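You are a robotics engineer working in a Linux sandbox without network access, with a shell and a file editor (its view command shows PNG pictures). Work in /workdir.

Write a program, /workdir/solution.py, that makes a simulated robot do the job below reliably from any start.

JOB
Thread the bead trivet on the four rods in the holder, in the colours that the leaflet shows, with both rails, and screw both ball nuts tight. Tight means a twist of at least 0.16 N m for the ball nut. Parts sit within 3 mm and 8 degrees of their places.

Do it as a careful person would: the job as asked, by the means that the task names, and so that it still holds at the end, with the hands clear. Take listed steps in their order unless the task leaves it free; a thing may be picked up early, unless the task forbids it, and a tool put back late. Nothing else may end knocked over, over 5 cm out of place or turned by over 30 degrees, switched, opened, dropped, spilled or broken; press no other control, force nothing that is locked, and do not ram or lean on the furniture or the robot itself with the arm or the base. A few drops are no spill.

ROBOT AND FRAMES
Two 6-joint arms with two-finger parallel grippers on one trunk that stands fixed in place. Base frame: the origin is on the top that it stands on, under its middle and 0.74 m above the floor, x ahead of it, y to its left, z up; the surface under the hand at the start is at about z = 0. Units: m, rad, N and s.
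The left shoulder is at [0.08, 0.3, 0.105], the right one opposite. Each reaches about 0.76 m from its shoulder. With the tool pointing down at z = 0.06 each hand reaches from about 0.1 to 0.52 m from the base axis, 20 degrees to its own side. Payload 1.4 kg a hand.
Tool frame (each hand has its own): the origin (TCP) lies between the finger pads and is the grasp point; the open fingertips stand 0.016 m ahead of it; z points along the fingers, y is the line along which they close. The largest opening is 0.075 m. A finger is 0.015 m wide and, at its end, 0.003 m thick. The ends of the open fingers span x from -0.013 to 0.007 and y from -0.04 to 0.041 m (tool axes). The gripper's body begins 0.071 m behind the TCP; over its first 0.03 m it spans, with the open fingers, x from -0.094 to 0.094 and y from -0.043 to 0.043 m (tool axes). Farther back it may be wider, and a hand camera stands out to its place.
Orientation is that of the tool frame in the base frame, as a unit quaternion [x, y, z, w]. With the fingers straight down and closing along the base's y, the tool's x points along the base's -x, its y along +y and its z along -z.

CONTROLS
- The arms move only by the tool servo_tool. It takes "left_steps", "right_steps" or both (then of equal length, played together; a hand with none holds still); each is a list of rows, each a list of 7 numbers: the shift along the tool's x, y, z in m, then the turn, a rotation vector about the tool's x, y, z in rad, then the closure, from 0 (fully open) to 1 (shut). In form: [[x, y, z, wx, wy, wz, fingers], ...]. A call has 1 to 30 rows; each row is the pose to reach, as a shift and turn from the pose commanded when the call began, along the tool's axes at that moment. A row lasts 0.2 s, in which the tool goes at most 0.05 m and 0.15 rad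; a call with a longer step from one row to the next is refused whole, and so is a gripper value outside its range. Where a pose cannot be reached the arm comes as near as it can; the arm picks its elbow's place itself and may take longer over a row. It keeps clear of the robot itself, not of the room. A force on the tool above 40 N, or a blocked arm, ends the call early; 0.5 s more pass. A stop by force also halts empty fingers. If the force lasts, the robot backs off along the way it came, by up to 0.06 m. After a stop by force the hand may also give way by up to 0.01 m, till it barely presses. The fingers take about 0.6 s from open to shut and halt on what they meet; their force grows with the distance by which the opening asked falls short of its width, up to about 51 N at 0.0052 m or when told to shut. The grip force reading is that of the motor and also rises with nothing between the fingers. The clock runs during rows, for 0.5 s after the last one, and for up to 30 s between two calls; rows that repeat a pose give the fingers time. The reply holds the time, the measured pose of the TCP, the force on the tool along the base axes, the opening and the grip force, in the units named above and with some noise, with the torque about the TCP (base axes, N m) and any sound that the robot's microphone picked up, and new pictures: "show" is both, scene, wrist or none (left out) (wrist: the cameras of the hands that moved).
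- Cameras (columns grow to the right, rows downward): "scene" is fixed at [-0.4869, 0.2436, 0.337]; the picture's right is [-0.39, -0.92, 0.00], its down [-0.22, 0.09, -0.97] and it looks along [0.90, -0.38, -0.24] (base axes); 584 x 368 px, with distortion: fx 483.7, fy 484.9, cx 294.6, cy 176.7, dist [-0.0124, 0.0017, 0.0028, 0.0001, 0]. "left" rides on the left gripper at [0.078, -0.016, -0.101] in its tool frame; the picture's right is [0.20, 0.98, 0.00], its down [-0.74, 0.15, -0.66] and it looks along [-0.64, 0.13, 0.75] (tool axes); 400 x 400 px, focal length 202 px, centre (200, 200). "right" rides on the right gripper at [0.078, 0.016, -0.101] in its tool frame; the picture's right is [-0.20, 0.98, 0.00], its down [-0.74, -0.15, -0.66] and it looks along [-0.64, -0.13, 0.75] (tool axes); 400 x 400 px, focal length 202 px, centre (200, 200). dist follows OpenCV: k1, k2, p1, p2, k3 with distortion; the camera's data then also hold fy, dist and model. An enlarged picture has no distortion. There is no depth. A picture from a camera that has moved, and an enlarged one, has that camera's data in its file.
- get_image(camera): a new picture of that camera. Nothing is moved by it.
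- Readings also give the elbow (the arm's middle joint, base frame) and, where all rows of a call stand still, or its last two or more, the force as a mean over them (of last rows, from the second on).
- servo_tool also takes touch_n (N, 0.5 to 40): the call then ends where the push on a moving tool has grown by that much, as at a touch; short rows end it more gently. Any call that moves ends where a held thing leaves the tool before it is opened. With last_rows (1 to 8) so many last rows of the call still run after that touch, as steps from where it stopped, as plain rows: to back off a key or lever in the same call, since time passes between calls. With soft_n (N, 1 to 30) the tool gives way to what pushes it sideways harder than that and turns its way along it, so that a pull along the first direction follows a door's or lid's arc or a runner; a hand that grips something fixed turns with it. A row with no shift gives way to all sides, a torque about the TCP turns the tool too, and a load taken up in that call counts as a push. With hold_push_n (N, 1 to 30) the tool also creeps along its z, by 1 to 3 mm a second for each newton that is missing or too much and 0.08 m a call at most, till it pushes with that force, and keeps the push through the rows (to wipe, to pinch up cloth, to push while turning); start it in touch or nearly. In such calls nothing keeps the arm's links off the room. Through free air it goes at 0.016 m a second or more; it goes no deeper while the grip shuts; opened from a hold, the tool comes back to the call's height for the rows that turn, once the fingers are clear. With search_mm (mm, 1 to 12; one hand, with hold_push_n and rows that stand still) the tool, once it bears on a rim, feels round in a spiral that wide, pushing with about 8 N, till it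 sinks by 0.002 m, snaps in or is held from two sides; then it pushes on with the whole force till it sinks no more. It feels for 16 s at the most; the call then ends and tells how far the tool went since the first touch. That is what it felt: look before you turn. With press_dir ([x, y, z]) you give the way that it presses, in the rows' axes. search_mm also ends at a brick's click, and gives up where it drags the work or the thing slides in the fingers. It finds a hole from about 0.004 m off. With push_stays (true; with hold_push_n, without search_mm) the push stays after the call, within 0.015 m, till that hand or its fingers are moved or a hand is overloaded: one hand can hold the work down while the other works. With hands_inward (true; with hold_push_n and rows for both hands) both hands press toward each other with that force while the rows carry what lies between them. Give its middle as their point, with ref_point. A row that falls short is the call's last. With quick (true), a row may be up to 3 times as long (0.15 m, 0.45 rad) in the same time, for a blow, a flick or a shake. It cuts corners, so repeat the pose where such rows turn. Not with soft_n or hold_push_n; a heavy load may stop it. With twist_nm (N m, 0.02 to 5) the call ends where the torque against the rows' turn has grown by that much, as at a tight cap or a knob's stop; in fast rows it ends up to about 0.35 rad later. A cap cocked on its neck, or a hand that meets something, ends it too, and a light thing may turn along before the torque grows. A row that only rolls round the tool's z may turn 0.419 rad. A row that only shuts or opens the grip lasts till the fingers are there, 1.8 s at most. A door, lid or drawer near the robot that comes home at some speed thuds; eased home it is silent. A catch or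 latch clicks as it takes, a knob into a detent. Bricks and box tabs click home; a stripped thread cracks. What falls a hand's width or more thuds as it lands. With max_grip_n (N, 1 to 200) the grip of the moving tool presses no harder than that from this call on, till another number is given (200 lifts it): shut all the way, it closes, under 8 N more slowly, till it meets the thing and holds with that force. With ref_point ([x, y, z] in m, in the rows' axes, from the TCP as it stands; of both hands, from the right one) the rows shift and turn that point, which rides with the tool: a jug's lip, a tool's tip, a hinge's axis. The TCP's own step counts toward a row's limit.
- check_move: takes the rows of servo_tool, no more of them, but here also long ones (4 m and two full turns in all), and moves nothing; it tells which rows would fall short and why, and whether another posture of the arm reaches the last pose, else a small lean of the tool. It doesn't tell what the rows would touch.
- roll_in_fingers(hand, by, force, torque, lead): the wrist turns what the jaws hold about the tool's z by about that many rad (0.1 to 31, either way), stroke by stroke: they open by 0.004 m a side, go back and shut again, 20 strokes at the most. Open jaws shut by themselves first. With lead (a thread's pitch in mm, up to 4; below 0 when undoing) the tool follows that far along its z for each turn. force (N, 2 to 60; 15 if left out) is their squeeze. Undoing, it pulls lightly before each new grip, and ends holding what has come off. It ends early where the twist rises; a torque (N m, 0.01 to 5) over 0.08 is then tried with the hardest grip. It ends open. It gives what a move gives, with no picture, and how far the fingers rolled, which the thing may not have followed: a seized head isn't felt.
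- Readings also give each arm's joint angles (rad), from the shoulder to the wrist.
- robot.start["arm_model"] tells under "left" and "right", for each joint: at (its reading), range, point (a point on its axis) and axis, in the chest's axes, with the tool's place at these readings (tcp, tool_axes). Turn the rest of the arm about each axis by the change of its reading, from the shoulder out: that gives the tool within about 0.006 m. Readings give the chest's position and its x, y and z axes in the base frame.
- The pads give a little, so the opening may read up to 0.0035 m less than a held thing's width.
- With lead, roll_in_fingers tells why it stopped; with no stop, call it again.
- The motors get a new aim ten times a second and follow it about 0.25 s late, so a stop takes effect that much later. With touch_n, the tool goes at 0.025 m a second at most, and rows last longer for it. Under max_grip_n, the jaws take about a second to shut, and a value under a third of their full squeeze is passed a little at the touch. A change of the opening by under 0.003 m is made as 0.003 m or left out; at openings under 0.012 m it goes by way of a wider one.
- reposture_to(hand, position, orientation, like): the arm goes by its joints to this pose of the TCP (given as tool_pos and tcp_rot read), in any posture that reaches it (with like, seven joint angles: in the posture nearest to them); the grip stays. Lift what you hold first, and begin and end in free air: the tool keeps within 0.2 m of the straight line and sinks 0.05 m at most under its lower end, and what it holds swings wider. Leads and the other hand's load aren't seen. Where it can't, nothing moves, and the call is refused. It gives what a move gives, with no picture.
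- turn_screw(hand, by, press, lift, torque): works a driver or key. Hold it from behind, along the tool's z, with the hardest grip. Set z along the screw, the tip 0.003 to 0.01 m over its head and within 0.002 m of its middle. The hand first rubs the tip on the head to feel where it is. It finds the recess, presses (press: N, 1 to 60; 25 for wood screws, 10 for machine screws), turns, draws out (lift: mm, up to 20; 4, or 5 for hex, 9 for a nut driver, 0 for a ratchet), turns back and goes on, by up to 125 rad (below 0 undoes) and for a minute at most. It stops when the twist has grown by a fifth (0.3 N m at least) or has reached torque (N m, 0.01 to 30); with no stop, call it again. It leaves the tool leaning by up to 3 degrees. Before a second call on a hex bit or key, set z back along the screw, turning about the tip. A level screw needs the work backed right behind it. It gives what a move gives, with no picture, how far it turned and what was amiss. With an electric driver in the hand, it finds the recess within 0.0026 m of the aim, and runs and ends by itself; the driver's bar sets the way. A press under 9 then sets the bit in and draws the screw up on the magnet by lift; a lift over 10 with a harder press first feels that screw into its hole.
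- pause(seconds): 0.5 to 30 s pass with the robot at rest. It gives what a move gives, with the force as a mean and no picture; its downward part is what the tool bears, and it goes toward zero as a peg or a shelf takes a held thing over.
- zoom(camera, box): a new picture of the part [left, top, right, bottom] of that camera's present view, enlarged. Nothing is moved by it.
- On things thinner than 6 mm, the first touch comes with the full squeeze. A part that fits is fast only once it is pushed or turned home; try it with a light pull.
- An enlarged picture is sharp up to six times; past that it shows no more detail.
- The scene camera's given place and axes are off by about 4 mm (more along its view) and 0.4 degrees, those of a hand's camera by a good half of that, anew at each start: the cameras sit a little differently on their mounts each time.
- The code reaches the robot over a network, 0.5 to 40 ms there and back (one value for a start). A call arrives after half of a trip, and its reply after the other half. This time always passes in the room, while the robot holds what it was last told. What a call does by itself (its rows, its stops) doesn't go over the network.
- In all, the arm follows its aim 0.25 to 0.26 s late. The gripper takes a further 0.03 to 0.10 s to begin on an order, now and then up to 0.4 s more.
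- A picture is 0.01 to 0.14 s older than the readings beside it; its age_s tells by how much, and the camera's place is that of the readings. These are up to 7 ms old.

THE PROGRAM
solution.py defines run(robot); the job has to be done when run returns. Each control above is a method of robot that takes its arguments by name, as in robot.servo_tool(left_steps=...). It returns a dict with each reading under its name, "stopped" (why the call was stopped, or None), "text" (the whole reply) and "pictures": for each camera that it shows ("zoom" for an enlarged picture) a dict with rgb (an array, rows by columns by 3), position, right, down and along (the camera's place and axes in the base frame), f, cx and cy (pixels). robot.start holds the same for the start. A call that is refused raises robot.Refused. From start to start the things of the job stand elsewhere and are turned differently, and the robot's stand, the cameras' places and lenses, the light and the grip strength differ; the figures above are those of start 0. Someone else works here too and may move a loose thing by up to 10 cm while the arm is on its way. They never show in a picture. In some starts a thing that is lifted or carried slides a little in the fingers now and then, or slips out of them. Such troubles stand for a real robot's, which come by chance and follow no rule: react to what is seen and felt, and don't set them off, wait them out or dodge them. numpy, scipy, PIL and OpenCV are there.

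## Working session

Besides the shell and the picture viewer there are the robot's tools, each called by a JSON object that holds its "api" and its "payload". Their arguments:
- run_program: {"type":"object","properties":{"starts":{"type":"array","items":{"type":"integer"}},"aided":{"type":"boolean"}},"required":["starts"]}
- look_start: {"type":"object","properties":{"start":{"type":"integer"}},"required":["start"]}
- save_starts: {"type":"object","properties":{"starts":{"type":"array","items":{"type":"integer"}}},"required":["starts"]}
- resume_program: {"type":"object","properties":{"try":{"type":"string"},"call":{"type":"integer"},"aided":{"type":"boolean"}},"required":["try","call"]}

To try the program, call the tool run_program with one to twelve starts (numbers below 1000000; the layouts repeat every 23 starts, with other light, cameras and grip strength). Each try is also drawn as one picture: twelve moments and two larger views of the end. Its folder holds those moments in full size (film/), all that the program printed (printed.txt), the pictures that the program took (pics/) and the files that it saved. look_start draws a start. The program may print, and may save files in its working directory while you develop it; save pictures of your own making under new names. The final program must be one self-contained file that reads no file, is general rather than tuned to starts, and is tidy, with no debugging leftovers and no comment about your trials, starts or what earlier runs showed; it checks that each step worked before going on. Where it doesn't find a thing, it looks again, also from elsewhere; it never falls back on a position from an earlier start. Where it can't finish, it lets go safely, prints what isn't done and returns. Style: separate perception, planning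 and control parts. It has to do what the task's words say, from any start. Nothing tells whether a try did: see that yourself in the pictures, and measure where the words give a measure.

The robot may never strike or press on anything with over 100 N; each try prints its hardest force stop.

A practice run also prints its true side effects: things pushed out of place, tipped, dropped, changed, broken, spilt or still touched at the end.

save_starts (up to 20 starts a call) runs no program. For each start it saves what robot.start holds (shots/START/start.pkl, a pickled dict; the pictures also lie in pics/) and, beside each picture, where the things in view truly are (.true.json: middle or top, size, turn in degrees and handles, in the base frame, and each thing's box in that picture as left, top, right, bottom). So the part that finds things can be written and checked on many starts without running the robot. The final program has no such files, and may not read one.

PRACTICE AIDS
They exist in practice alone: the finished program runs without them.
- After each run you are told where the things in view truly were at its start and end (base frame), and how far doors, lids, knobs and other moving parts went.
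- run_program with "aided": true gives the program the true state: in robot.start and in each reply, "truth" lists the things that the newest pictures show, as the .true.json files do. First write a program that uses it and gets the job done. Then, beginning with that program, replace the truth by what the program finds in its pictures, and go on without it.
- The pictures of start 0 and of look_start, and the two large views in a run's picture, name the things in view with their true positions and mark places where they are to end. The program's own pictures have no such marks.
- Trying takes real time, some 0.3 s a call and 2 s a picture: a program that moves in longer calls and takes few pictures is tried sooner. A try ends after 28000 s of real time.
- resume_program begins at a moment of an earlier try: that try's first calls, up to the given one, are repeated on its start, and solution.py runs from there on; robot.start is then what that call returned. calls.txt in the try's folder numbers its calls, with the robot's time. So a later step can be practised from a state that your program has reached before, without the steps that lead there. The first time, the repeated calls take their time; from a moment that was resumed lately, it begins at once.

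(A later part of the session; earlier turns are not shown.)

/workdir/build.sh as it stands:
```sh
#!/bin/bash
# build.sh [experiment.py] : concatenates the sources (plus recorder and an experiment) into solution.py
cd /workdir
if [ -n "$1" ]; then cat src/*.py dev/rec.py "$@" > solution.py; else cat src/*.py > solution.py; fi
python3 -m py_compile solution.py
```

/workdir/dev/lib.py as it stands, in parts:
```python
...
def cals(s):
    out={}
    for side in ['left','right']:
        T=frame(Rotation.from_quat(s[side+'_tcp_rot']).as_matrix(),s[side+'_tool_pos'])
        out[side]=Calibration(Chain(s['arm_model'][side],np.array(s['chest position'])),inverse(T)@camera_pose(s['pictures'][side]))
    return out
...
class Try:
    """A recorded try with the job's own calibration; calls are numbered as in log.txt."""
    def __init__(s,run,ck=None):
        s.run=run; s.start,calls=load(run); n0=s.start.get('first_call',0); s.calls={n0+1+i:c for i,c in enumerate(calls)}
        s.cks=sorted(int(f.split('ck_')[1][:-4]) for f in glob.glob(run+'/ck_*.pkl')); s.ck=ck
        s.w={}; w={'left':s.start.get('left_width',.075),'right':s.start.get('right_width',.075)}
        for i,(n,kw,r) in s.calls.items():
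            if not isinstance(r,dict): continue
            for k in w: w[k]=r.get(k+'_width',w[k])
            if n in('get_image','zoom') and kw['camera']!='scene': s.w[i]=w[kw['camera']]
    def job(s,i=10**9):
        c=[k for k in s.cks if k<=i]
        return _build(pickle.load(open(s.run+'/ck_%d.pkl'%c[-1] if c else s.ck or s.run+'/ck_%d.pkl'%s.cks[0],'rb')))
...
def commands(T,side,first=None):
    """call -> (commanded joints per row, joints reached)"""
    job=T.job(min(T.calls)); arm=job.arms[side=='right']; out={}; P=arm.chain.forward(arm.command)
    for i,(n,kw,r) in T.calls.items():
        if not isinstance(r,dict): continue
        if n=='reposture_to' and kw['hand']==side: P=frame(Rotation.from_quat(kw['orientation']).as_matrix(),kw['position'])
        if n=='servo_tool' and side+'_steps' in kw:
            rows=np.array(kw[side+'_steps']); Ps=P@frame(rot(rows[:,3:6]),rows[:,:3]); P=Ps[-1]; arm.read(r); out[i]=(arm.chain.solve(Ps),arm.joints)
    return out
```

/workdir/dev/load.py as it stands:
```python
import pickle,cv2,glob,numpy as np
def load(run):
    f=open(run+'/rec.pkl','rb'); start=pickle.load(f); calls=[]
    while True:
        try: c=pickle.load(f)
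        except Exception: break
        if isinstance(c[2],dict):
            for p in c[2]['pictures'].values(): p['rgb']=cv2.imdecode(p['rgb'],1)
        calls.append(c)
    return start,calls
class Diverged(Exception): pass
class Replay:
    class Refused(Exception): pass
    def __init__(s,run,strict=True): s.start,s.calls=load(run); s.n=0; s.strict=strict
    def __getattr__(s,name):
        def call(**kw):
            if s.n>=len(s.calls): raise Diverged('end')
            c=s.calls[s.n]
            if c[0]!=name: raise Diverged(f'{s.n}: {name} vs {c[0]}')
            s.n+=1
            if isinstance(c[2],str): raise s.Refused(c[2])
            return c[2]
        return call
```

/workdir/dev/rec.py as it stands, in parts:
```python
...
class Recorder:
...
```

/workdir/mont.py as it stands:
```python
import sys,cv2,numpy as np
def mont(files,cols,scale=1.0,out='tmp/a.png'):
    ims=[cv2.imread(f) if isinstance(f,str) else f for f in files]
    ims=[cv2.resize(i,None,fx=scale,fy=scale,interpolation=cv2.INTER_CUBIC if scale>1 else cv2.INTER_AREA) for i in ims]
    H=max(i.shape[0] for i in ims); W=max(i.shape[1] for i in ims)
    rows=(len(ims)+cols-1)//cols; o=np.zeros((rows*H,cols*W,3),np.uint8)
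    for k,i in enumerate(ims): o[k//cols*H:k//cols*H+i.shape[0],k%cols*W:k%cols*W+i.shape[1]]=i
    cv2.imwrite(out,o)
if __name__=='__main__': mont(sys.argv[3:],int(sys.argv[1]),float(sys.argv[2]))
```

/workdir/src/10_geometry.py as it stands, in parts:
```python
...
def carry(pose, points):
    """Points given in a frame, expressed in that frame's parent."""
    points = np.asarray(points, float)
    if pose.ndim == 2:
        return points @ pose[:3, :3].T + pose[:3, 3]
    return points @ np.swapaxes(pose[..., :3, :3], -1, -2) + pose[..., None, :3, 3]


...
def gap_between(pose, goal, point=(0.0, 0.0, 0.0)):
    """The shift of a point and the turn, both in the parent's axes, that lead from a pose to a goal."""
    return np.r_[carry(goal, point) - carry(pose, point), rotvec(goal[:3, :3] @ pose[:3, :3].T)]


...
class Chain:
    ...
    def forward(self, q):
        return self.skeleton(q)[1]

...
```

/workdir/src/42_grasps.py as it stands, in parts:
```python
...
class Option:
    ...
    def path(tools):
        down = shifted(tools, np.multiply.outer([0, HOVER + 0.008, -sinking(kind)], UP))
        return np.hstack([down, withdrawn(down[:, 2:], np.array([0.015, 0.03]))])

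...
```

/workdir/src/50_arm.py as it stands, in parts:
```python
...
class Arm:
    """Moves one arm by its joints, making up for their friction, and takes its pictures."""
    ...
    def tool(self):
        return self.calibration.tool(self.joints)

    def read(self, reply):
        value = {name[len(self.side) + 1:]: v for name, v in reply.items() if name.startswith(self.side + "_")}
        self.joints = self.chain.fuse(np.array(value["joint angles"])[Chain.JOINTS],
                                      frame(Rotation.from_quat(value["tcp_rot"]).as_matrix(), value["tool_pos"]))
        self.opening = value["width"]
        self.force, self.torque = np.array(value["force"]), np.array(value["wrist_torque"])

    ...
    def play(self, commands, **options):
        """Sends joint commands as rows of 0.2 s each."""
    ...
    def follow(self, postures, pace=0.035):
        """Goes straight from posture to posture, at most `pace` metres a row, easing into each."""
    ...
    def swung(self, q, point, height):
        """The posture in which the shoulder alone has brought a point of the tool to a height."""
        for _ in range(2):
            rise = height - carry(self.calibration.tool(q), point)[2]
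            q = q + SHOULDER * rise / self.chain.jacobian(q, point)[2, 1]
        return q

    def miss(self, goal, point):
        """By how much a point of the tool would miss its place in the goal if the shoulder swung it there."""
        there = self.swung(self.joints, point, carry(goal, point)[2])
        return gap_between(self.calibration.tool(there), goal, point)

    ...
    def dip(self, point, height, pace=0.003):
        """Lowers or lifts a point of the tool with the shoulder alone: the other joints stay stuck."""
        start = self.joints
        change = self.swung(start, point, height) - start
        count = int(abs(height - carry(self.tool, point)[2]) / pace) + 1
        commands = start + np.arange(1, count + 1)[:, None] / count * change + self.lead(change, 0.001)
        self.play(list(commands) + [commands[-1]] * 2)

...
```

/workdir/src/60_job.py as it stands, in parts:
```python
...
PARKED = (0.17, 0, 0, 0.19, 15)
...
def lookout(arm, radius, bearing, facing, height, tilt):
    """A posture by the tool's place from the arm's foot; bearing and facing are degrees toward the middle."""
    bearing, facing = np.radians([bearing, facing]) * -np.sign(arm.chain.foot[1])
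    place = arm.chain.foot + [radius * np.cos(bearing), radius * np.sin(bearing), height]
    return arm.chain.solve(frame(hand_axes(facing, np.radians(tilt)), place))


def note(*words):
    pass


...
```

```bash
cd /workdir; sed -n '/^[0-9]* == pink \[1\]/,$p' runs/015_start0/log.txt | cut -c1-120 | head -48; echo; head -42 runs/015_start7/log.txt | cut -c1-150
```

```text
254 == pink [1] right [ 452. -380.    4.] [1] 1.3
257   part sup 0.89 n 72 moved [ 0.4  0.1 -1.   0.   0.   0. ]
259   part sup 0.89 n 72 moved [-0.2  2.1  0.   0.   0.   0. ]
262   at [ 1.5  1.  -1.9  1.7 -3.1  3.1]
263   down [ 1.6  1.4 -1.4  1.7 -4.2  4.5] [-0.8  0.1  0.8]
266   part sup 0.97 n 39 moved [ 0.7 -0.2  0.6  0.   0.   0. ]
266   held [-1.7  0.1  2.  -1.8 -3.2 -3.8] 0.0238
270   part sup 1.00 n 38 moved [ 1.8 -0.5 -3.9  0.   0.   0. ]
270   holder sup 0.87 n 265 doubt 0.29 moved [-0.5  0.7 -1.3 -2.3 -3.4  1.9]
273   aimed [-0.3  1.4 -0.   5.9 -2.1  4.7]
274   part sup 1.00 n 38 moved [ 0.  -0.1 -0.   0.   0.   0. ]
274   holder sup 0.88 n 263 doubt 0.27 moved [ 1.2 -0.4  0.5  2.7 -0.9 -0.5]
274   miss [ 0.9  1.  -0.   7.6 -1.8  4.2]
277   aimed [-0.   1.  -0.   4.9 -3.4  6.2]
278   part sup 1.00 n 37 moved [-0.1  0.   0.1  0.   0.   0. ]
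278   holder sup 0.87 n 266 doubt 0.27 moved [-0.6  0.3 -0.3 -0.1  0.4  0.3]
278   miss [-0.5  1.3 -0.   5.5 -3.9  6.4]
281   aimed [ 1.2  1.4 -0.   7.6  1.5  4.6]
282   part sup 1.00 n 38 moved [ 0.1 -0.1 -0.1  0.   0.   0. ]
282   holder sup 0.86 n 261 doubt 0.28 moved [ 0.2 -0.4  0.1  0.5 -0.8  0. ]
282   miss [ 1.3  1.1 -0.   7.7  1.2  4.6]
285   aimed [ 0.7  2.2 -0.   2.   0.5  4.6]
286   part sup 1.00 n 38 moved [-0.1  0.   0.1  0.   0.   0. ]
286   holder sup 0.87 n 267 doubt 0.26 moved [-0.  -0.   0.2 -0.2  0.8  0.8]
286   miss [ 0.8  2.2 -0.   1.6  1.5  5.4]
289   part sup 0.89 n 37 moved [ 0.2 -0.  -0.   0.   0.   0. ]
289   holder sup 0.90 n 251 doubt 0.21 moved [ 0.8  0.2 -1.5 -5.9  8.2 -2.2]
289   sunk [-2.8  0.9 -9.2] [-2.6 -1.7  4.6]
289 !! the pink part has not gone onto its rod
294   part sup 1.00 n 37 moved [-0.3  0.1  0.2  0.   0.   0. ]
294   holder sup 0.25 n 267 doubt 0.69 moved [ 0.  -1.5 -0.1 10.9 -4.5  1.8]
294 !! the holder does not show where it should be
299   part sup 1.00 n 38 moved [ 0.1 -0.1 -0.1  0.   0.   0. ]
299   holder sup 0.23 n 264 doubt 0.78 moved [-0.2 -3.1  0.1 15.7 -1.8  4. ]
299 !! the holder does not show where it should be
304   part sup 1.00 n 37 moved [ 0. -0.  0.  0.  0.  0.]
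304   holder sup 0.23 n 267 doubt 0.67 moved [-0.7 -1.7 -0.7  8.6 -6.6  1.3]
304 !! the holder does not show where it should be
309   part sup 1.00 n 37 moved [-0.  0.  0.  0.  0.  0.]
309   holder sup 0.22 n 265 doubt 0.74 moved [ 0.5 -2.1  0.4 11.1  2.2  3.4]
309 !! the holder does not show where it should be
314   part sup 1.00 n 37 moved [ 0.  0. -0.  0.  0.  0.]
314   holder sup 0.22 n 266 doubt 0.75 moved [-0.4 -2.4 -0.8  9.  -0.6  1.9]
314 !! the holder does not show where it should be
319   part sup 1.00 n 37 moved [ 0. -0. -0.  0.  0.  0.]
319   holder sup 0.22 n 264 doubt 0.81 moved [ 0.1 -1.2 -0.5  6.7 -3.4  1. ]
319 !! the holder does not show where it should be
324   part sup 0.97 n 37 moved [ 0. -0. -0.  0.  0.  0.]

42 misfit 0.0012723257447330336
42 stock [('rail', 289, 141), ('rail', 604, -286), ('pink', 208, -17), ('pink', 400, -300), ('pink', 490, -361), ('pink', 91, 99), ('purple', 247, 21)
42 checkpoint
42 == pink [0] right [208. -17.   4.] [0] 0.6
45   part sup 0.90 n 72 moved [-1.  -5.8  5.4  0.   0.   0. ]
47   part sup 0.93 n 72 moved [-0.  -0.3 -0.   0.   0.   0. ]
50   at [-0.7  1.7  2.8  5.7 -4.1 -0.4]
50   down [-0.7  1.7  2.8  5.7 -4.1 -0.4] [ 0.9 -1.   1.5]
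53   part sup 0.84 n 38 moved [ 0.8 -0.5  0.   0.   0.   0. ]
53   held [-2.1  0.2 -2.2  5.9 -4.1 -3. ] 0.0238
57   part sup 1.00 n 37 moved [ 4.8  0.  -4.6  0.   0.   0. ]
57   holder sup 0.90 n 269 doubt 0.14 moved [-1.5  1.3  2.   3.5  6.6 15.4]
62   aimed [ 0.8  0.9 -0.   5.6 -1.1  2.4]
63   part sup 1.00 n 37 moved [ 0.3  0.  -0.2  0.   0.   0. ]
63   holder sup 0.92 n 274 doubt 0.16 moved [ 0.2 -0.3  0.6  1.7 -0.   1.7]
63   miss [ 0.9  0.7 -0.   6.2  0.8  4.2]
65   part sup 1.00 n 37 moved [-0.  -0.   0.4  0.   0.   0. ]
65   holder sup 0.89 n 275 doubt 0.15 moved [  2.2   1.3  -0.9 -12.2  15.2  -1.1]
65   sunk [ 0.2  1.  -1.2] [-2.6  0.   5.5]
65 !! the pink part has not gone onto its rod
70   part sup 1.00 n 36 moved [ 0.   0.  -0.1  0.   0.   0. ]
70   holder sup 0.94 n 347 doubt 0.14 moved [-1.2 -2.2 -0.3  4.5 -8.1  2.4]
73   aimed [ 0.7  1.4 -0.   0.7 -4.4  9.5]
74   part sup 1.00 n 36 moved [-0.1 -0.2  0.1  0.   0.   0. ]
74   holder sup 0.92 n 341 doubt 0.14 moved [ 1.1 -0.1  0.7  2.3 -1.1 -0.8]
74   miss [ 2.   1.5 -0.   2.4 -4.2  8.7]
79   aimed [ 2.6  1.1 -0.   4.3 -4.   1.9]
80   part sup 0.92 n 36 moved [ 0.1  0.2 -0.1  0.   0.   0. ]
80   holder sup 0.94 n 340 doubt 0.14 moved [-0.4  0.2  0.1 -0.1 -0.4  0.8]
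80   miss [ 2.1  1.2 -0.   3.9 -3.9  2.7]
85   aimed [ 0.7  1.  -0.   1.5 -4.   6.4]
86   part sup 1.00 n 36 moved [-0.1 -0.1  0.1  0.   0.   0. ]
86   holder sup 0.94 n 340 doubt 0.14 moved [ 0.1 -0.3  0.1  0.3  0.1 -0.6]
86   miss [ 0.8  0.8 -0.   1.9 -4.   5.8]
88   part sup 0.92 n 36 moved [0.  0.1 0.  0.  0.  0. ]
88   holder sup 0.89 n 338 doubt 0.15 moved [  3.    1.8  -0.9 -18.5  21.3  -0.2]
88   sunk [ 0.3  0.8 -0.9] [-3.1 -1.1  5.5]
88 !! the pink part has not gone onto its rod
93   part sup 1.00 n 36 moved [ 0.   0.1 -0.1  0.   0.   0. ]
93   holder sup 0.92 n 337 doubt 0.13 moved [ -4.1  -1.3   0.3  18.7 -20.   -0.2]
96   aimed [ 1.6  1.8 -0.   2.7 -2.4  5.3]
97   part sup 0.97 n 36 moved [-0. -0. -0.  0.  0.  0.]
```

View /workdir/runs/015_start0/film.png

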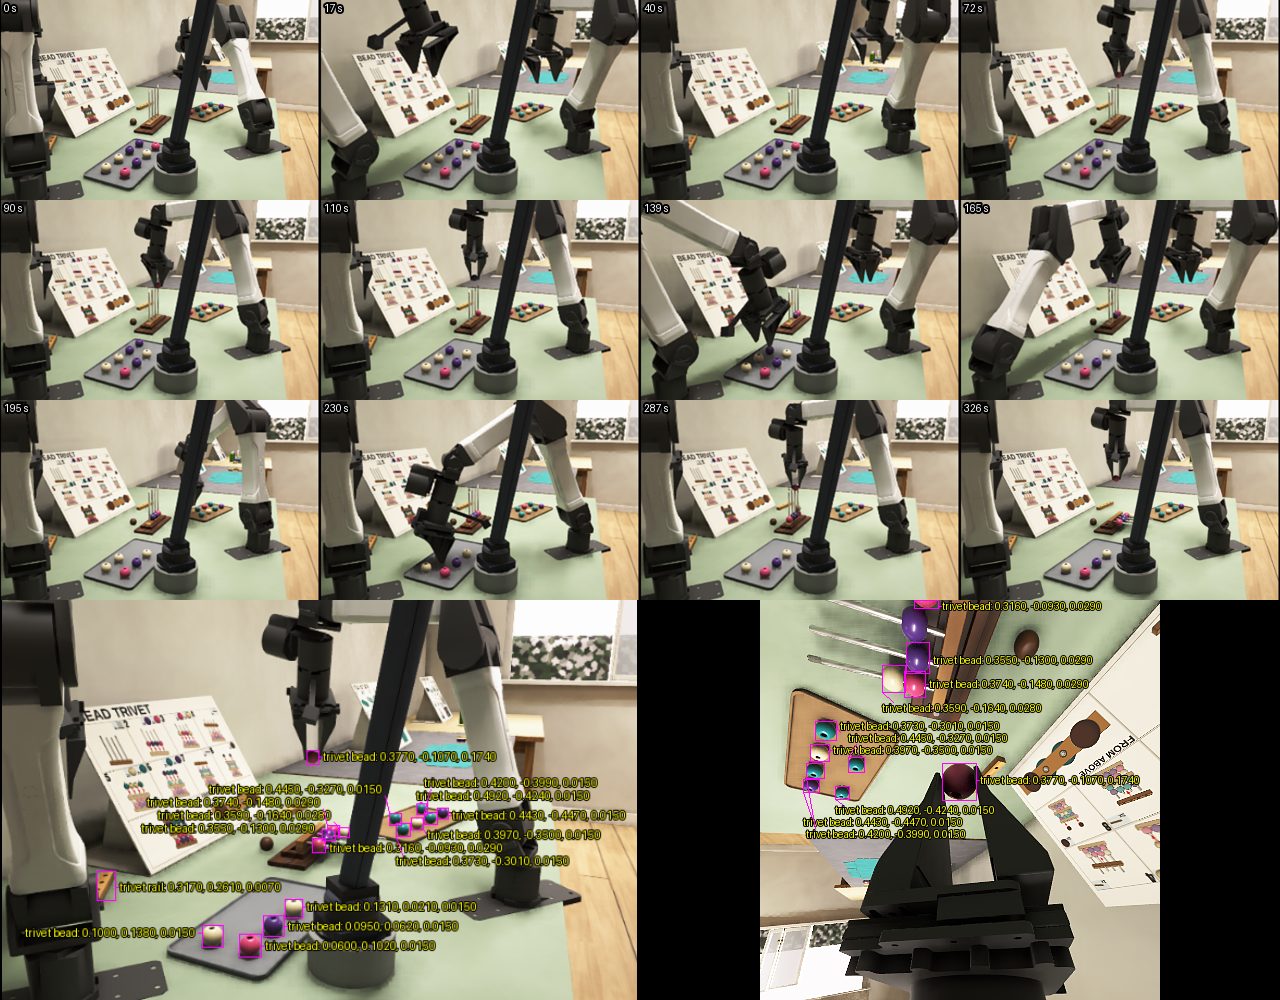

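```bash
cd /workdir; cat > tmp/m.py <<'EOF'
import sys; sys.path.insert(0,'dev')
from lib import *
ims=[]
for a in sys.argv[3:]:
    if a.startswith('runs'): T=Try(a); continue
    for i in range(int(a.split('-')[0]),int(a.split('-')[-1])+1):
        if i in T.calls and isinstance(T.calls[i][2],dict):
            for p in T.calls[i][2]['pictures'].values():
                im=p['rgb'][:,:,::-1].copy(); cv2.putText(im,str(i),(5,25),0,.9,(0,0,255),2); ims.append(im)
mont(ims,int(sys.argv[1]),float(sys.argv[2]))
EOF
python3 tmp/m.py 4 0.7 runs/015_start0 259 266 270 289 runs/015_start7 47 53 57 65; grep -h "part sup" runs/015_*/log.txt runs/013_*/log.txt | awk '{gsub(/[\[\]]/," "); if ($6<60 && ($8^2+$9^2+$10^2)>5) print}'
```

```text
144   part sup 0.84 n 38 moved   1.4 -1.5 -0.9  0.   0.   0.  
270   part sup 1.00 n 38 moved   1.8 -0.5 -3.9  0.   0.   0.  
60   part sup 1.00 n 37 moved   1.9  0.2 -1.3  0.   0.   0.  
92   part sup 1.00 n 38 moved   1.9  0.8 -1.4  0.   0.   0.  
118   part sup 1.00 n 37 moved   2.   0.8 -1.2  0.   0.   0.  
157   part sup 1.00 n 37 moved   1.9  0.1 -1.3  0.   0.   0.  
480   part sup 0.89 n 37 moved  -2.2 -2.1  0.9  0.   0.   0.  
484   part sup 1.00 n 37 moved   2.3  0.9 -1.8  0.   0.   0.  
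544   part sup 1.00 n 39 moved   1.9  0.1 -1.3  0.   0.   0.  
587   part sup 1.00 n 37 moved   1.7  0.8 -1.3  0.   0.   0.  
611   part sup 1.00 n 37 moved   1.9  0.7 -1.4  0.   0.   0.  
648   part sup 0.97 n 37 moved   2.2  0.2 -1.2  0.   0.   0.  
59   part sup 0.95 n 39 moved   2.   1.3 -1.6  0.   0.   0.  
158   part sup 1.00 n 40 moved   2.1  1.5 -1.4  0.   0.   0.  
57   part sup 1.00 n 37 moved   4.8  0.  -4.6  0.   0.   0.  
475   part sup 0.97 n 38 moved  -1.4  1.5  1.1  0.   0.   0.  
```

View /workdir/tmp/a.png

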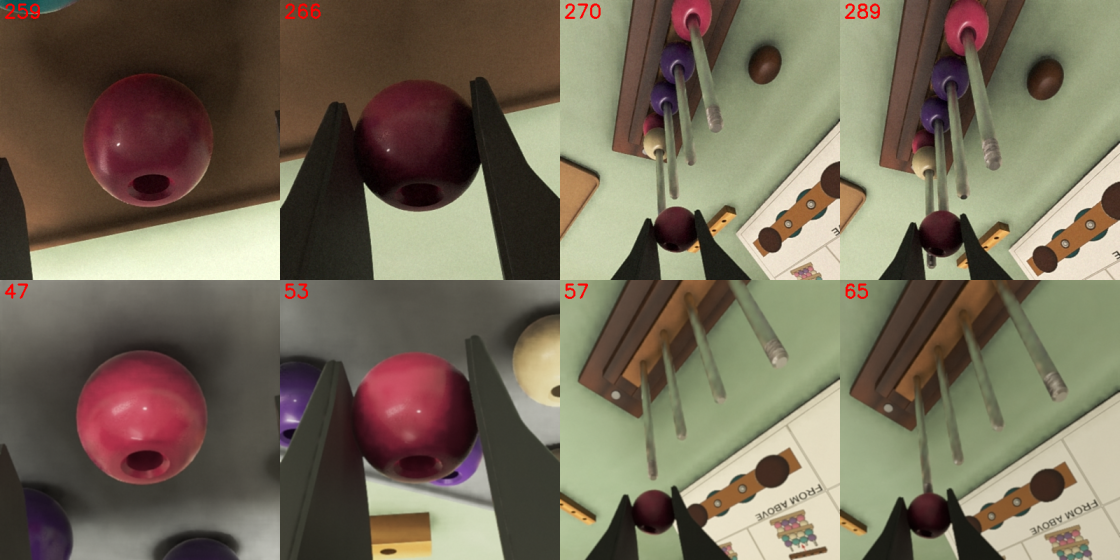

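```bash
cd /workdir; sed -n '/== rail/,$p' runs/015_start2/log.txt | cut -c1-120 | grep -v "aimed" | head -70; echo; awk '$1>=425 && $1<=484' runs/015_start11/log.txt | cut -c1-220; grep -h "sunk\|==\|!!\|heard" runs/015_start11/log.txt | cut -c1-100
```

```text
299 == rail [0, 1, 2, 3] left [ 158. -109.    0.] [0, 1, 2, 3] 1.7
301 rail fits [(np.float64(1.0), 135), (np.float64(1.0), 135), (np.float64(0.44), 135)]
302   part sup 0.90 n 135 moved [-0.  -0.   0.1 -0.7  9.9 -1.1]
304   part sup 0.96 n 135 moved [ 0.3 -0.4 -0.3  0.6  5.2  1.9]
307   at [ -2.1   0.4  -5.5  10.7   4.5 -10.8]
308   down [-1.5 -0.5 -2.   1.7  2.5 -9.3] [0.2 1.7 0.8]
311   part sup 0.96 n 89 moved [ 1.5 -0.2  0.7 -3.2 10.   5.2]
311   held [ 0.1 -0.   1.8 13.5 -1.9 -1.4] 0.0175
315   part sup 0.94 n 88 moved [ 0.  -0.1 -0.1  0.5 -1.5  0.9]
315   holder sup 0.87 n 128 doubt 0.55 moved [-1.1  2.  -1.7 13.8  3.2 -0.6]
319   part sup 0.96 n 89 moved [ 0.   0.  -0.   1.1 -3.   0.9]
319   holder sup 0.94 n 112 doubt 0.41 moved [ 1.5 -0.6  0.9 -2.6 -2.1  1.3]
319   miss [ 2.2 -2.3 -0.  -5.8  4.6  1.3]
333   part sup 0.93 n 88 moved [-0.   0.1  0.   0.5  2.3  1.5]
333   holder sup 0.95 n 115 doubt 0.40 moved [ 0.   0.1  0.2 -0.5 -0.3  0.3]
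333   miss [ 0.8 -1.4 -0.  -6.2 -1.6 -4.8]
345   part sup 0.93 n 88 moved [ 0.  -0.1 -0.1  0.2 -1.   1. ]
345   holder sup 0.95 n 116 doubt 0.40 moved [ 0.2  0.1 -0.2 -0.3  0.   0.7]
345   miss [ 1.1 -2.  -0.  -9.4 -5.3 -3.3]
351   part sup 0.93 n 88 moved [-0.   0.   0.   0.3  2.3  0.7]
351   holder sup 0.94 n 114 doubt 0.40 moved [-0.3  0.1 -0.2 -0.   0.4 -0.7]
351   miss [ 0.9 -2.3 -0.  -9.2 -3.2 -4.7]
353   part sup 0.96 n 89 moved [ 0.  -0.1  0.  -8.9 -0.5  3.3]
353   holder sup 0.93 n 110 doubt 0.41 moved [ 0.8  0.1 -1.2  1.1  4.   0.6]
353   sunk [ 2.   0.6 -0.5] [-0.5  2.3  3.9]
353 !! the rail part has not gone onto its rod
358   part sup 0.97 n 89 moved [-0.   0.  -0.   0.5  1.2  0.4]
358   holder sup 0.89 n 125 doubt 0.50 moved [-2.8  0.3  0.2  5.4 -1.1 -0.6]
372   part sup 0.94 n 89 moved [ 0.1 -0.  -0.   0.6 -0.9  1.3]
372   holder sup 0.94 n 113 doubt 0.42 moved [ 2.7 -0.8  1.1 -3.6 -3.4  0.8]
372   miss [ 3.1 -1.5 -0.  -9.7 -0.6 -1.7]
386   part sup 0.96 n 89 moved [-0.   0.   0.   0.6  1.4  0.6]
386   holder sup 0.94 n 116 doubt 0.41 moved [-0.6  0.  -0.2 -0.6  0.5 -0.4]
386   miss [-0.4 -1.  -0.  -6.7 -1.5 -5.1]
392   part sup 0.97 n 89 moved [ 0.  -0.  -0.   0.3 -0.5  0.2]
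392   holder sup 0.94 n 114 doubt 0.41 moved [ 0.1  0.1  0.2 -0.3 -0.2 -0.3]
392   miss [-0.4 -1.5 -0.  -1.3 -1.6 -3.6]
400   part sup 0.97 n 89 moved [-0.   0.1  0.   0.9  1.6  0.6]
400   holder sup 0.94 n 113 doubt 0.42 moved [ 0.3 -0.2  0.3 -0.7 -0.9  0.3]
400   miss [ 0.9 -2.2 -0.  -6.4 -5.7 -3.8]
403   part sup 0.97 n 89 moved [-0.  -0.1  0.1 -6.7  0.6  0.9]
403   holder sup 0.93 n 111 doubt 0.58 moved [ 0.8  0.2 -2.   1.4 15.5 -1.8]
403   sunk [ 0.2 -0.2 -0.9] [-2.   3.8  8.3]
403 !! the rail part has not gone onto its rod

426   aimed [-0.  -1.  -0.  -4.8 -4.9 -5.3]
427   part sup 1.00 n 38 moved [-0.1 -0.1  0.1  0.   0.   0. ]
427   holder sup 0.85 n 254 doubt 0.27 moved [ 0.2  0.4 -0.2 -0.3 -0.9  0.5]
427   miss [ 0.3 -0.6 -0.  -5.6 -6.5 -4.8]
429   part sup 0.76 n 37 moved [-0.3  0.   0.2  0.   0.   0. ]
429   holder sup 0.84 n 198 doubt 0.28 moved [-0.2 -0.  -0.   2.9 -0.2  0.8]
429   sunk [  0.3  -0.1 -13.1] [-1.1  1.3 -1.2]
432   holder sup 0.86 n 269 doubt 0.25 moved [ 0.2  0.  -0.2 -1.5  1.  -1.5]
432 checkpoint
432 == cream [2] left [159. 142.   4.] [2] 1.7
435   part sup 1.00 n 72 moved [0.4 1.5 1.  0.  0.  0. ]
437   part sup 1.00 n 72 moved [ 0.2 -0.  -0.4  0.   0.   0. ]
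440   at [ 0.6 -1.9  0.8 -5.1  2.7 -2.3]
440   down [ 0.6 -1.9  0.8 -5.1  2.7 -2.3] [-0.1 -0.1 -0.6]
442 !! the left hand has lost its part
442 !! no cream part is within reach
463 stock [('rail', 638, 263), ('purple', 422, 296), ('purple', 433, 371), ('teal', 209, 119), ('teal', 125, 81), ('teal', 188, 193), ('cream', 157, 104), ('nut', 431, -6), ('nut', 394, 56)]
463 == cream [2] left [157. 104.   4.] [2] 1.5
467   part sup 1.00 n 72 moved [0.9 1.9 1.4 0.  0.  0. ]
469   part sup 0.99 n 72 moved [ 0.2 -0.  -0.3  0.   0.   0. ]
476   at [-0.9  0.4 -2.2  5.   0.2 -3. ]
477   down [  0.1  -1.1   2.  -13.  -11.   -3.2] [-0.7  1.   1.2]
480   part sup 0.89 n 37 moved [-2.2 -2.1  0.9  0.   0.   0. ]
480   held [ -4.6  -0.3  -1.4 -14.   -5.7   8.5] 0.0235
484   part sup 1.00 n 37 moved [ 2.3  0.9 -1.8  0.   0.   0. ]
484   holder sup 0.84 n 264 doubt 0.32 moved [-0.2 -0.3 -0.4  2.2  1.8  2. ]
42 == pink [0] left [346. 304.   4.] [0] 0.6
74   sunk [  0.8  -0.5 -11.9] [-1.5  0.2  0.5]
77 == purple [1] left [378. 261.   4.] [1] 1.3
100   sunk [  2.   -0.7 -16.2] [-1.2 -0.3 -0.1]
103 == purple [2] left [107.  50.   4.] [2] 1.2
134   sunk [  1.3  -0.6 -15.2] [-0.2  0.9  0. ]
135 heard : thud
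137 == pink [3] left [233. 165.   4.] [3] 0.6
163   sunk [  0.5  -0.9 -14.1] [-0.9  0.  -0.9]
164 heard : thud
166 == cream [0] left [390. 334.   4.] [0] 0.6
196   sunk [  0.4  -0.5 -13.7] [-1.4  0.8  0.9]
199 == pink [1] left [182.  67.   4.] [1] 1.7
222   sunk [  1.8  -1.1 -14.5] [-1.5  1.6 -0.1]
225 == pink [2] left [475. 397.   4.] [2] 2.0
254   sunk [  1.3  -0.5 -12.7] [-0.3  0.5 -1.1]
257 == cream [3] left [510. 355.   4.] [3] 0.5
290   sunk [  0.1   0.1 -12.9] [-0.5  0.4 -0.1]
291 heard : thud
293 == rail [0, 1, 2, 3] left [ 167. -144.    0.] None 2.8
315 == rail [0, 1, 2, 3] right [240.   0.   0.] [0, 1, 2, 3] 2.2
370   sunk [  0.9   0.3 -19.3] [-2.2 -2.4 -1.1]
373 == teal [0] left [155.  20.   4.] [0] 0.6
401   sunk [  0.9  -0.7 -15.2] [-1.2  0.7 -0.6]
404 == cream [1] left [466. 322.   4.] [1] 1.4
429   sunk [  0.3  -0.1 -13.1] [-1.1  1.3 -1.2]
432 == cream [2] left [159. 142.   4.] [2] 1.7
442 !! the left hand has lost its part
442 !! no cream part is within reach
463 == cream [2] left [157. 104.   4.] [2] 1.5
490   sunk [  0.6  -0.5 -13.2] [-1.4  1.  -0.3]
493 == teal [3] left [207. 116.   4.] [3] 0.5
523   sunk [  0.2  -0.5 -12.7] [0.1 0.3 0.5]
526 == purple [0] left [422. 296.   4.] [0] 0.5
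564   sunk [  1.2  -1.4 -16. ] [-0.5  0.8 -0.8]
567 == teal [1] left [123.  76.   4.] [1] 1.3
593   sunk [  1.6  -1.  -13.7] [-1.7  0.6  0. ]
596 == teal [2] left [187. 189.   4.] [2] 1.2
627   sunk [  1.8  -1.4 -16.3] [-1.1  1.4 -0.6]
630 == purple [3] left [434. 366.   4.] [3] 0.6
678   sunk [  1.1  -1.3 -14.6] [-0.5  0.3 -0.4]
681 == rail [0, 1, 2, 3] left [638. 263.   0.] None 8.6
686 !! the left arm cannot reach that pose
686 == rail [0, 1, 2, 3] left [648. 254.  -2.] None 9.2
705 == rail [0, 1, 2, 3] right [210. -60.   0.] [0, 1, 2, 3] 5.4
763   sunk [  1.3   0.  -17.9] [ 0.1 -0.3 -0.5]
```

```bash
cd /workdir; cat > tmp/t2.py <<'EOF'
import sys; sys.path.insert(0,'dev')
from lib import *
T=Try('runs/015_start2')
np.set_printoptions(precision=1,suppress=True,linewidth=170,formatter={'float':lambda x:'%6.1f'%x})
arm=T.job(300).arms[0]; ref=None
for i in range(316,354):
    n,kw,r=T.calls[i]
    if n in('reposture_to','servo_tool'):
        arm.read(r); ref=arm.joints if ref is None else ref
        c=np.delete(kw['like'],2) if n[0]=='r' else ref*np.nan
        print(i,(c-ref)*1e3,(arm.joints-ref)*1e3,gap_between(arm.chain.forward(ref),arm.chain.forward(arm.joints))[:3]*1e3,r['t'])
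print(ref)
T=Try('runs/015_start11')
for i in range(438,444): r=T.calls[i][2]; print(i,T.calls[i][0],r.get('left_width'),r.get('left_grip_force'),r.get('stopped'),r['text'][:80].replace('\n',' '))
EOF
python3 tmp/t2.py; python3 tmp/m.py 4 0.7 runs/015_start11 434-437 466-480
```

```text
316 [  -2.1   13.0  -15.8  -18.6  -20.7  -19.6] [   0.0    0.0    0.0    0.0    0.0    0.0] [   0.0    0.0    0.0] 345.8
317 [  22.9   49.8   29.0   27.0   19.7   21.5] [  17.2   32.9   20.2   11.1    7.1    5.4] [  -7.3   -2.4  -22.4] 346.5
318 [  17.2   32.9   20.2   11.1    7.1    5.4] [  16.7   31.5   28.5   11.1   10.0    5.7] [  -7.5   -1.0  -24.4] 347.2
320 [  -5.2   20.1  -30.4  -13.0  -24.5  -20.9] [   1.9   27.6  -14.0   -0.8   -4.8   -6.6] [   1.9   -4.6   -8.1] 348.1
321 [  19.0   61.1   11.8   34.4   15.3   21.6] [   9.0   35.3    9.1   14.4   -1.8    6.5] [  -4.8   -1.8  -20.1] 348.8
322 [  -5.2   20.1  -30.4  -13.0  -24.5  -20.9] [   3.1   32.7  -21.7    6.9   -6.3   -4.6] [   0.9   -4.8   -8.6] 349.6
323 [  21.8   68.5    6.8   37.7   18.3   21.3] [  12.3   43.1    6.5   17.7    2.6    3.6] [  -5.2   -2.4  -23.2] 350.3
324 [  -5.2   20.1  -30.4  -13.0  -24.5  -20.9] [   1.3   39.0  -15.7    5.8   -7.5   -4.6] [   1.4   -4.5  -13.3] 351.0
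325 [  22.1   69.8    4.8   38.4   18.2   22.4] [  16.9   47.8   -4.9   20.6    7.0    8.9] [  -5.8   -4.3  -22.2] 351.8
326 [  -5.2   20.1  -30.4  -13.0  -24.5  -20.9] [   3.2   46.4  -19.5   12.7   -1.9   -5.0] [   1.2   -4.1  -16.2] 352.5
327 [  20.4   69.0    7.9   37.8   16.1   21.1] [  11.6   51.3    6.9   18.3    0.7    7.2] [  -5.1   -2.7  -27.1] 353.3
328 [  -5.2   20.1  -30.4  -13.0  -24.5  -20.9] [   2.4   44.8  -12.2    1.6   -6.9   -6.3] [   1.8   -5.5  -16.8] 354.0
329 [  21.0   66.6    5.6   38.2   16.9   20.6] [  13.8   47.1   -7.1   21.0    0.4    6.1] [  -5.3   -4.2  -21.1] 354.8
330 [  -5.2   20.1  -30.4  -13.0  -24.5  -20.9] [   3.4   43.2  -17.1    6.9   -4.8   -6.6] [   1.3   -5.0  -15.0] 355.5
331 [  20.6   66.0    9.7   37.3   17.8   20.5] [  13.8   43.9    5.7   17.9    5.4    7.9] [  -5.5   -2.7  -23.4] 356.2
332 [  13.8   43.9    5.7   17.9    5.4    7.9] [  14.2   41.6    8.3   20.4    7.9    9.1] [  -6.1   -1.7  -23.4] 357.0
334 [  -4.9   16.1  -24.0  -17.5  -23.6  -22.3] [  -0.1   38.0   -7.1    1.6   -9.9   -8.9] [   1.7   -4.1  -15.2] 357.8
335 [  20.6   63.0   14.4   33.4   17.4   18.3] [  14.5   43.8    8.7   15.8    4.7    2.1] [  -5.6   -3.0  -24.1] 358.5
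336 [  -4.9   16.1  -24.0  -17.5  -23.6  -22.3] [   1.5   38.0    9.0   -6.9   -6.5   -7.7] [   1.3   -4.1  -19.6] 359.3
337 [  19.7   61.7   14.2   32.6   16.5   20.1] [  13.9   43.4    2.1   14.0    4.3    4.0] [  -4.6   -3.9  -21.8] 360.0
338 [  -4.9   16.1  -24.0  -17.5  -23.6  -22.3] [   4.3   38.9    1.8   -4.2   -2.6   -4.2] [   0.9   -4.8  -18.1] 360.8
339 [  19.5   61.0   17.0   32.9   16.1   20.3] [  11.8   43.1   24.9    5.9    3.8    6.0] [  -4.9   -2.3  -28.1] 361.5
340 [  -4.9   16.1  -24.0  -17.5  -23.6  -22.3] [   3.8   38.3    0.3   -2.4   -2.7   -3.4] [   0.9   -4.5  -17.4] 362.2
341 [  20.2   60.5    9.6   36.9   15.9   19.7] [  11.8   43.0   12.8   14.4    3.0    7.0] [  -5.2   -2.1  -24.9] 363.0
342 [  -4.9   16.1  -24.0  -17.5  -23.6  -22.3] [   3.3   37.9    5.8   -4.8   -4.4   -7.7] [   0.9   -4.4  -18.7] 363.7
343 [  20.8   60.0    7.5   37.0   16.1   18.6] [  12.2   42.8   -0.1   21.7    0.7    4.0] [  -5.5   -2.5  -21.3] 364.5
344 [  12.2   42.8   -0.1   21.7    0.7    4.0] [  12.3   42.1   -0.2   30.0    4.7    6.2] [  -6.3   -0.7  -21.6] 365.2
346 [  -5.9   15.9  -23.1  -17.6  -25.2  -23.2] [   1.5   38.8    1.6   -4.8   -7.4   -6.6] [   1.5   -4.6  -17.8] 366.0
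347 [  20.3   59.4   12.2   33.7   15.7   18.0] [  12.8   42.8    8.7   13.4    0.9    3.1] [  -5.2   -3.2  -23.4] 366.8
348 [  -5.9   15.9  -23.1  -17.6  -25.2  -23.2] [   0.8   37.8   -4.1    3.0   -6.5   -7.7] [   1.3   -3.5  -16.2] 367.5
349 [  19.9   58.7   12.6   34.5   16.3   18.3] [  12.7   43.5   10.8   14.1    3.9    5.4] [  -5.1   -2.6  -24.5] 368.2
350 [  12.7   43.5   10.8   14.1    3.9    5.4] [  13.3   41.5   13.5   20.8    7.6    6.2] [  -6.2   -0.8  -25.0] 369.0
352 [   nan    nan    nan    nan    nan    nan] [  10.6   56.8   16.1   16.8    5.0    6.4] [  -4.4   -1.6  -32.4] 371.6
[   0.9    0.6    0.8    1.3    1.3   -0.7]
438 servo_tool 0.0469 0.3 None t: 445.9 left_tool_pos: [0.183, 0.136, 0.044] left_tcp_rot: [0.798, 0.567, -0.13
439 reposture_to 0.0469 0.1 None t: 446.6 left_tool_pos: [0.1676, 0.151, 0.0246] left_tcp_rot: [0.797, 0.579, -0.
440 reposture_to 0.0469 0.0 None t: 447.4 left_tool_pos: [0.1673, 0.1513, 0.0245] left_tcp_rot: [0.797, 0.58, -0.
441 servo_tool 0.0269 0.0 None t: 448.5 left_tool_pos: [0.1676, 0.1514, 0.0245] left_tcp_rot: [0.796, 0.581, -0
442 servo_tool 0.0 3.4 None t: 450.2 left_tool_pos: [0.1739, 0.1648, 0.0697] left_tcp_rot: [0.796, 0.579, -0
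443 servo_tool 0.0 3.4 None t: 455.0 left_tool_pos: [0.214, 0.2277, 0.1598] left_tcp_rot: [0.22, 0.975, -0.0
```

```bash
cd /workdir; cat > exp/g1.py <<'EOF'


def run(robot):
    robot=Recorder(robot)
    arm=Arm(robot,'right'); arm.follow([lookout(arm,*PARKED)]); P=np.array([0,0,.01])
    for q in (np.array([0.0,0.55,0.97,1.04,1.62,0.12]),np.array([0.0,0.2,1.38,1.27,1.25,-1.0])):
        arm.follow([q]); F=arm.FRICTION
        back,ahead=q-[0.012,0.016,0.016,0.02,0.016,0.016]-F[1],q+F[0]
        far=q-[0.02,0.04,0.04,0.04,0.03,0.03]-F[1]
        def pause(s): arm.read(robot.pause(seconds=s))
        S=arm.step_to
        ways={'A':lambda:(S(back),S(ahead),arm.play([ahead]*2+[q])),
              'B':lambda:(S(back),pause(.5),S(ahead),pause(1),S(q)),
              'C':lambda:(arm.play([back]*3),S(ahead),arm.play([ahead]*3+[q])),
              'D':lambda:(S(far),S(ahead),arm.play([ahead]*3+[q])),
              'E':lambda:(S(back-[0,0,0,0,0,0]),S((back+ahead)/2),S(ahead),arm.play([ahead]*2+[q]))}
        for name,way in ways.items():
            M=[];D=[];Q=[]
            for k in range(8):
                way(); goal=arm.chain.forward(q); M.append(arm.miss(goal,P)); Q.append(arm.joints-q)
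                if name=='A' or name=='B':
                    low=arm.calibration.tool(arm.swung(arm.joints,P,carry(goal,P)[2]-.012))
                    arm.dip(P,carry(goal,P)[2]-.012,0.003 if name=='A' else 0.0015); D.append(arm.miss(low,P)); arm.play([q]*2)
            note(name,'miss',np.mean(M,0)*1e3,np.std(M,0)*1e3,'joints',np.mean(Q,0)*1e3,np.std(Q,0)*1e3)
            if D: note('   dip',np.mean(D,0)*1e3,np.std(D,0)*1e3)
EOF
./build.sh exp/g1.py
```

```text
(no output)
```

{"api": "run_program", "payload": {"starts": [0]}}

```text
start 0: the program ran to its end; ended at 376 s after 356 calls; force stops 0; side effects: none; picture: runs/016_start0/film.png
truly, at the start (base frame, m): trivet bead middle [0.469, -0.375, 0.015], turned -65.0 degrees; trivet bead middle [0.095, 0.062, 0.015], turned -48.0 degrees; trivet bead middle [0.207, 0.017, 0.015], turned -48.0 degrees; trivet bead middle [0.422, -0.278, 0.015], turned -65.0 degrees; trivet bead middle [0.136, 0.098, 0.015], turned -48.0 degrees; trivet bead middle [0.06, 0.102, 0.015], turned -48.0 degrees; trivet bead middle [0.167, -0.019, 0.015], turned -48.0 degrees; trivet bead middle [0.397, -0.35, 0.015], turned -65.0 degrees; trivet rail middle [0.317, 0.261, 0.007], turned 167.0 degrees; trivet bead middle [0.492, -0.424, 0.015], turned -65.0 degrees; trivet bead middle [0.131, 0.022, 0.015], turned -48.0 degrees; trivet bead middle [0.1, 0.138, 0.015], turned -48.0 degrees; trivet bead middle [0.445, -0.327, 0.015], turned -65.0 degrees; trivet bead middle [0.443, -0.447, 0.015], turned -65.0 degrees; trivet bead middle [0.373, -0.301, 0.015], turned -65.0 degrees; trivet bead middle [0.42, -0.399, 0.015], turned -65.0 degrees
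truly, at the end (base frame, m): trivet bead middle [0.469, -0.375, 0.015], turned -65.0 degrees; trivet bead middle [0.095, 0.062, 0.015], turned -48.0 degrees; trivet bead middle [0.207, 0.017, 0.015], turned -48.0 degrees; trivet bead middle [0.422, -0.278, 0.015], turned -65.0 degrees; trivet bead middle [0.136, 0.098, 0.015], turned -48.0 degrees; trivet bead middle [0.06, 0.102, 0.015], turned -48.0 degrees; trivet bead middle [0.167, -0.019, 0.015], turned -48.0 degrees; trivet bead middle [0.397, -0.35, 0.015], turned -65.0 degrees; trivet rail middle [0.317, 0.261, 0.007], turned 167.0 degrees; trivet bead middle [0.492, -0.424, 0.015], turned -65.0 degrees; trivet bead middle [0.131, 0.022, 0.015], turned -48.0 degrees; trivet bead middle [0.1, 0.138, 0.015], turned -48.0 degrees; trivet bead middle [0.445, -0.327, 0.015], turned -65.0 degrees; trivet bead middle [0.443, -0.447, 0.015], turned -65.0 degrees; trivet bead middle [0.373, -0.301, 0.015], turned -65.0 degrees; trivet bead middle [0.42, -0.399, 0.015], turned -65.0 degrees
```

```bash
cd /workdir; cat runs/016_start0/log.txt | cut -c1-190
```

```text
43 A miss [ 1.2  0.3  0.  -0.7 -3.6 -0.6] [1.  0.2 0.  1.7 2.8 1. ] joints [-1.1  0.8  1.   4.1 -1.5 -1.1] [0.8 4.3 4.  3.5 1.7 1.2]
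43    dip [ 0.3  0.3  0.  -0.3  0.7  0.7] [0.2 0.4 0.  0.6 0.5 0.8]
99 B miss [ 1.2  0.3  0.   0.2 -1.8 -1.2] [0.8 0.3 0.  1.  2.6 1.2] joints [-0.8 -3.   5.7  0.1 -1.  -1.7] [0.6 1.7 2.5 3.7 1.2 1.3]
99    dip [ 0.4  0.4  0.  -0.4  1.   0.6] [0.7 0.3 0.  0.3 0.9 0.7]
123 C miss [ 1.3  0.2  0.  -0.2 -2.9 -1. ] [1.  0.4 0.  1.3 2.1 0.5] joints [-0.7 -1.3  3.4  2.3 -1.1 -1.4] [1.2 2.8 5.6 2.9 1.7 0.6]
147 D miss [ 1.3 -0.2  0.  -0.3 -2.1 -3.1] [0.5 0.5 0.  1.2 1.6 2. ] joints [-0.   4.7  6.   0.4 -1.9 -2.5] [1.1 3.  4.1 3.  1.7 1.6]
179 E miss [ 1.   0.4  0.  -0.7 -2.2 -2. ] [0.9 0.5 0.  1.7 3.4 1.2] joints [-1.4 -2.   2.8  1.6 -2.4 -2.5] [1.  4.1 4.3 5.3 1.5 1.4]
220 A miss [ 1.2  0.4  0.  -0.3 -3.3 -1.6] [0.6 0.3 0.  1.7 0.9 2.2] joints [-1.6  5.9  0.3  4.8 -1.2 -3.2] [1.  1.2 2.9 1.3 1.9 2. ]
220    dip [ 0.4  0.1  0.  -0.3  1.7  0.3] [0.2 0.1 0.  0.9 0.8 0.6]
276 B miss [ 1.4  0.2  0.  -1.1 -2.6 -0.7] [0.6 0.4 0.  1.5 1.9 1.8] joints [-1.4  3.7  2.9  3.1 -1.6 -1.7] [0.9 1.2 2.  2.7 1.6 2.3]
276    dip [0.3 0.1 0.  0.  2.  0.2] [0.1 0.4 0.  0.5 0.4 1. ]
300 C miss [ 2.2  0.3  0.  -0.2 -5.  -0.3] [1.  0.3 0.  1.2 1.4 1.2] joints [-1.   5.2  3.4  5.6 -0.5 -1.2] [1.  2.5 4.  1.6 1.6 1.5]
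324 D miss [ 2.   0.1  0.  -1.  -4.  -2.9] [0.6 0.4 0.  1.9 1.4 1.3] joints [-1.1 10.7  3.2  5.3 -2.1 -3.7] [1.5 1.8 1.6 1.8 2.  0.8]
356 E miss [ 0.8  0.2  0.  -0.  -2.4 -0.3] [0.7 0.2 0.  1.7 1.4 1.6] joints [-0.6  4.1  0.3  3.  -0.3 -0.9] [1.  2.6 3.2 1.9 1.9 1.7]
```

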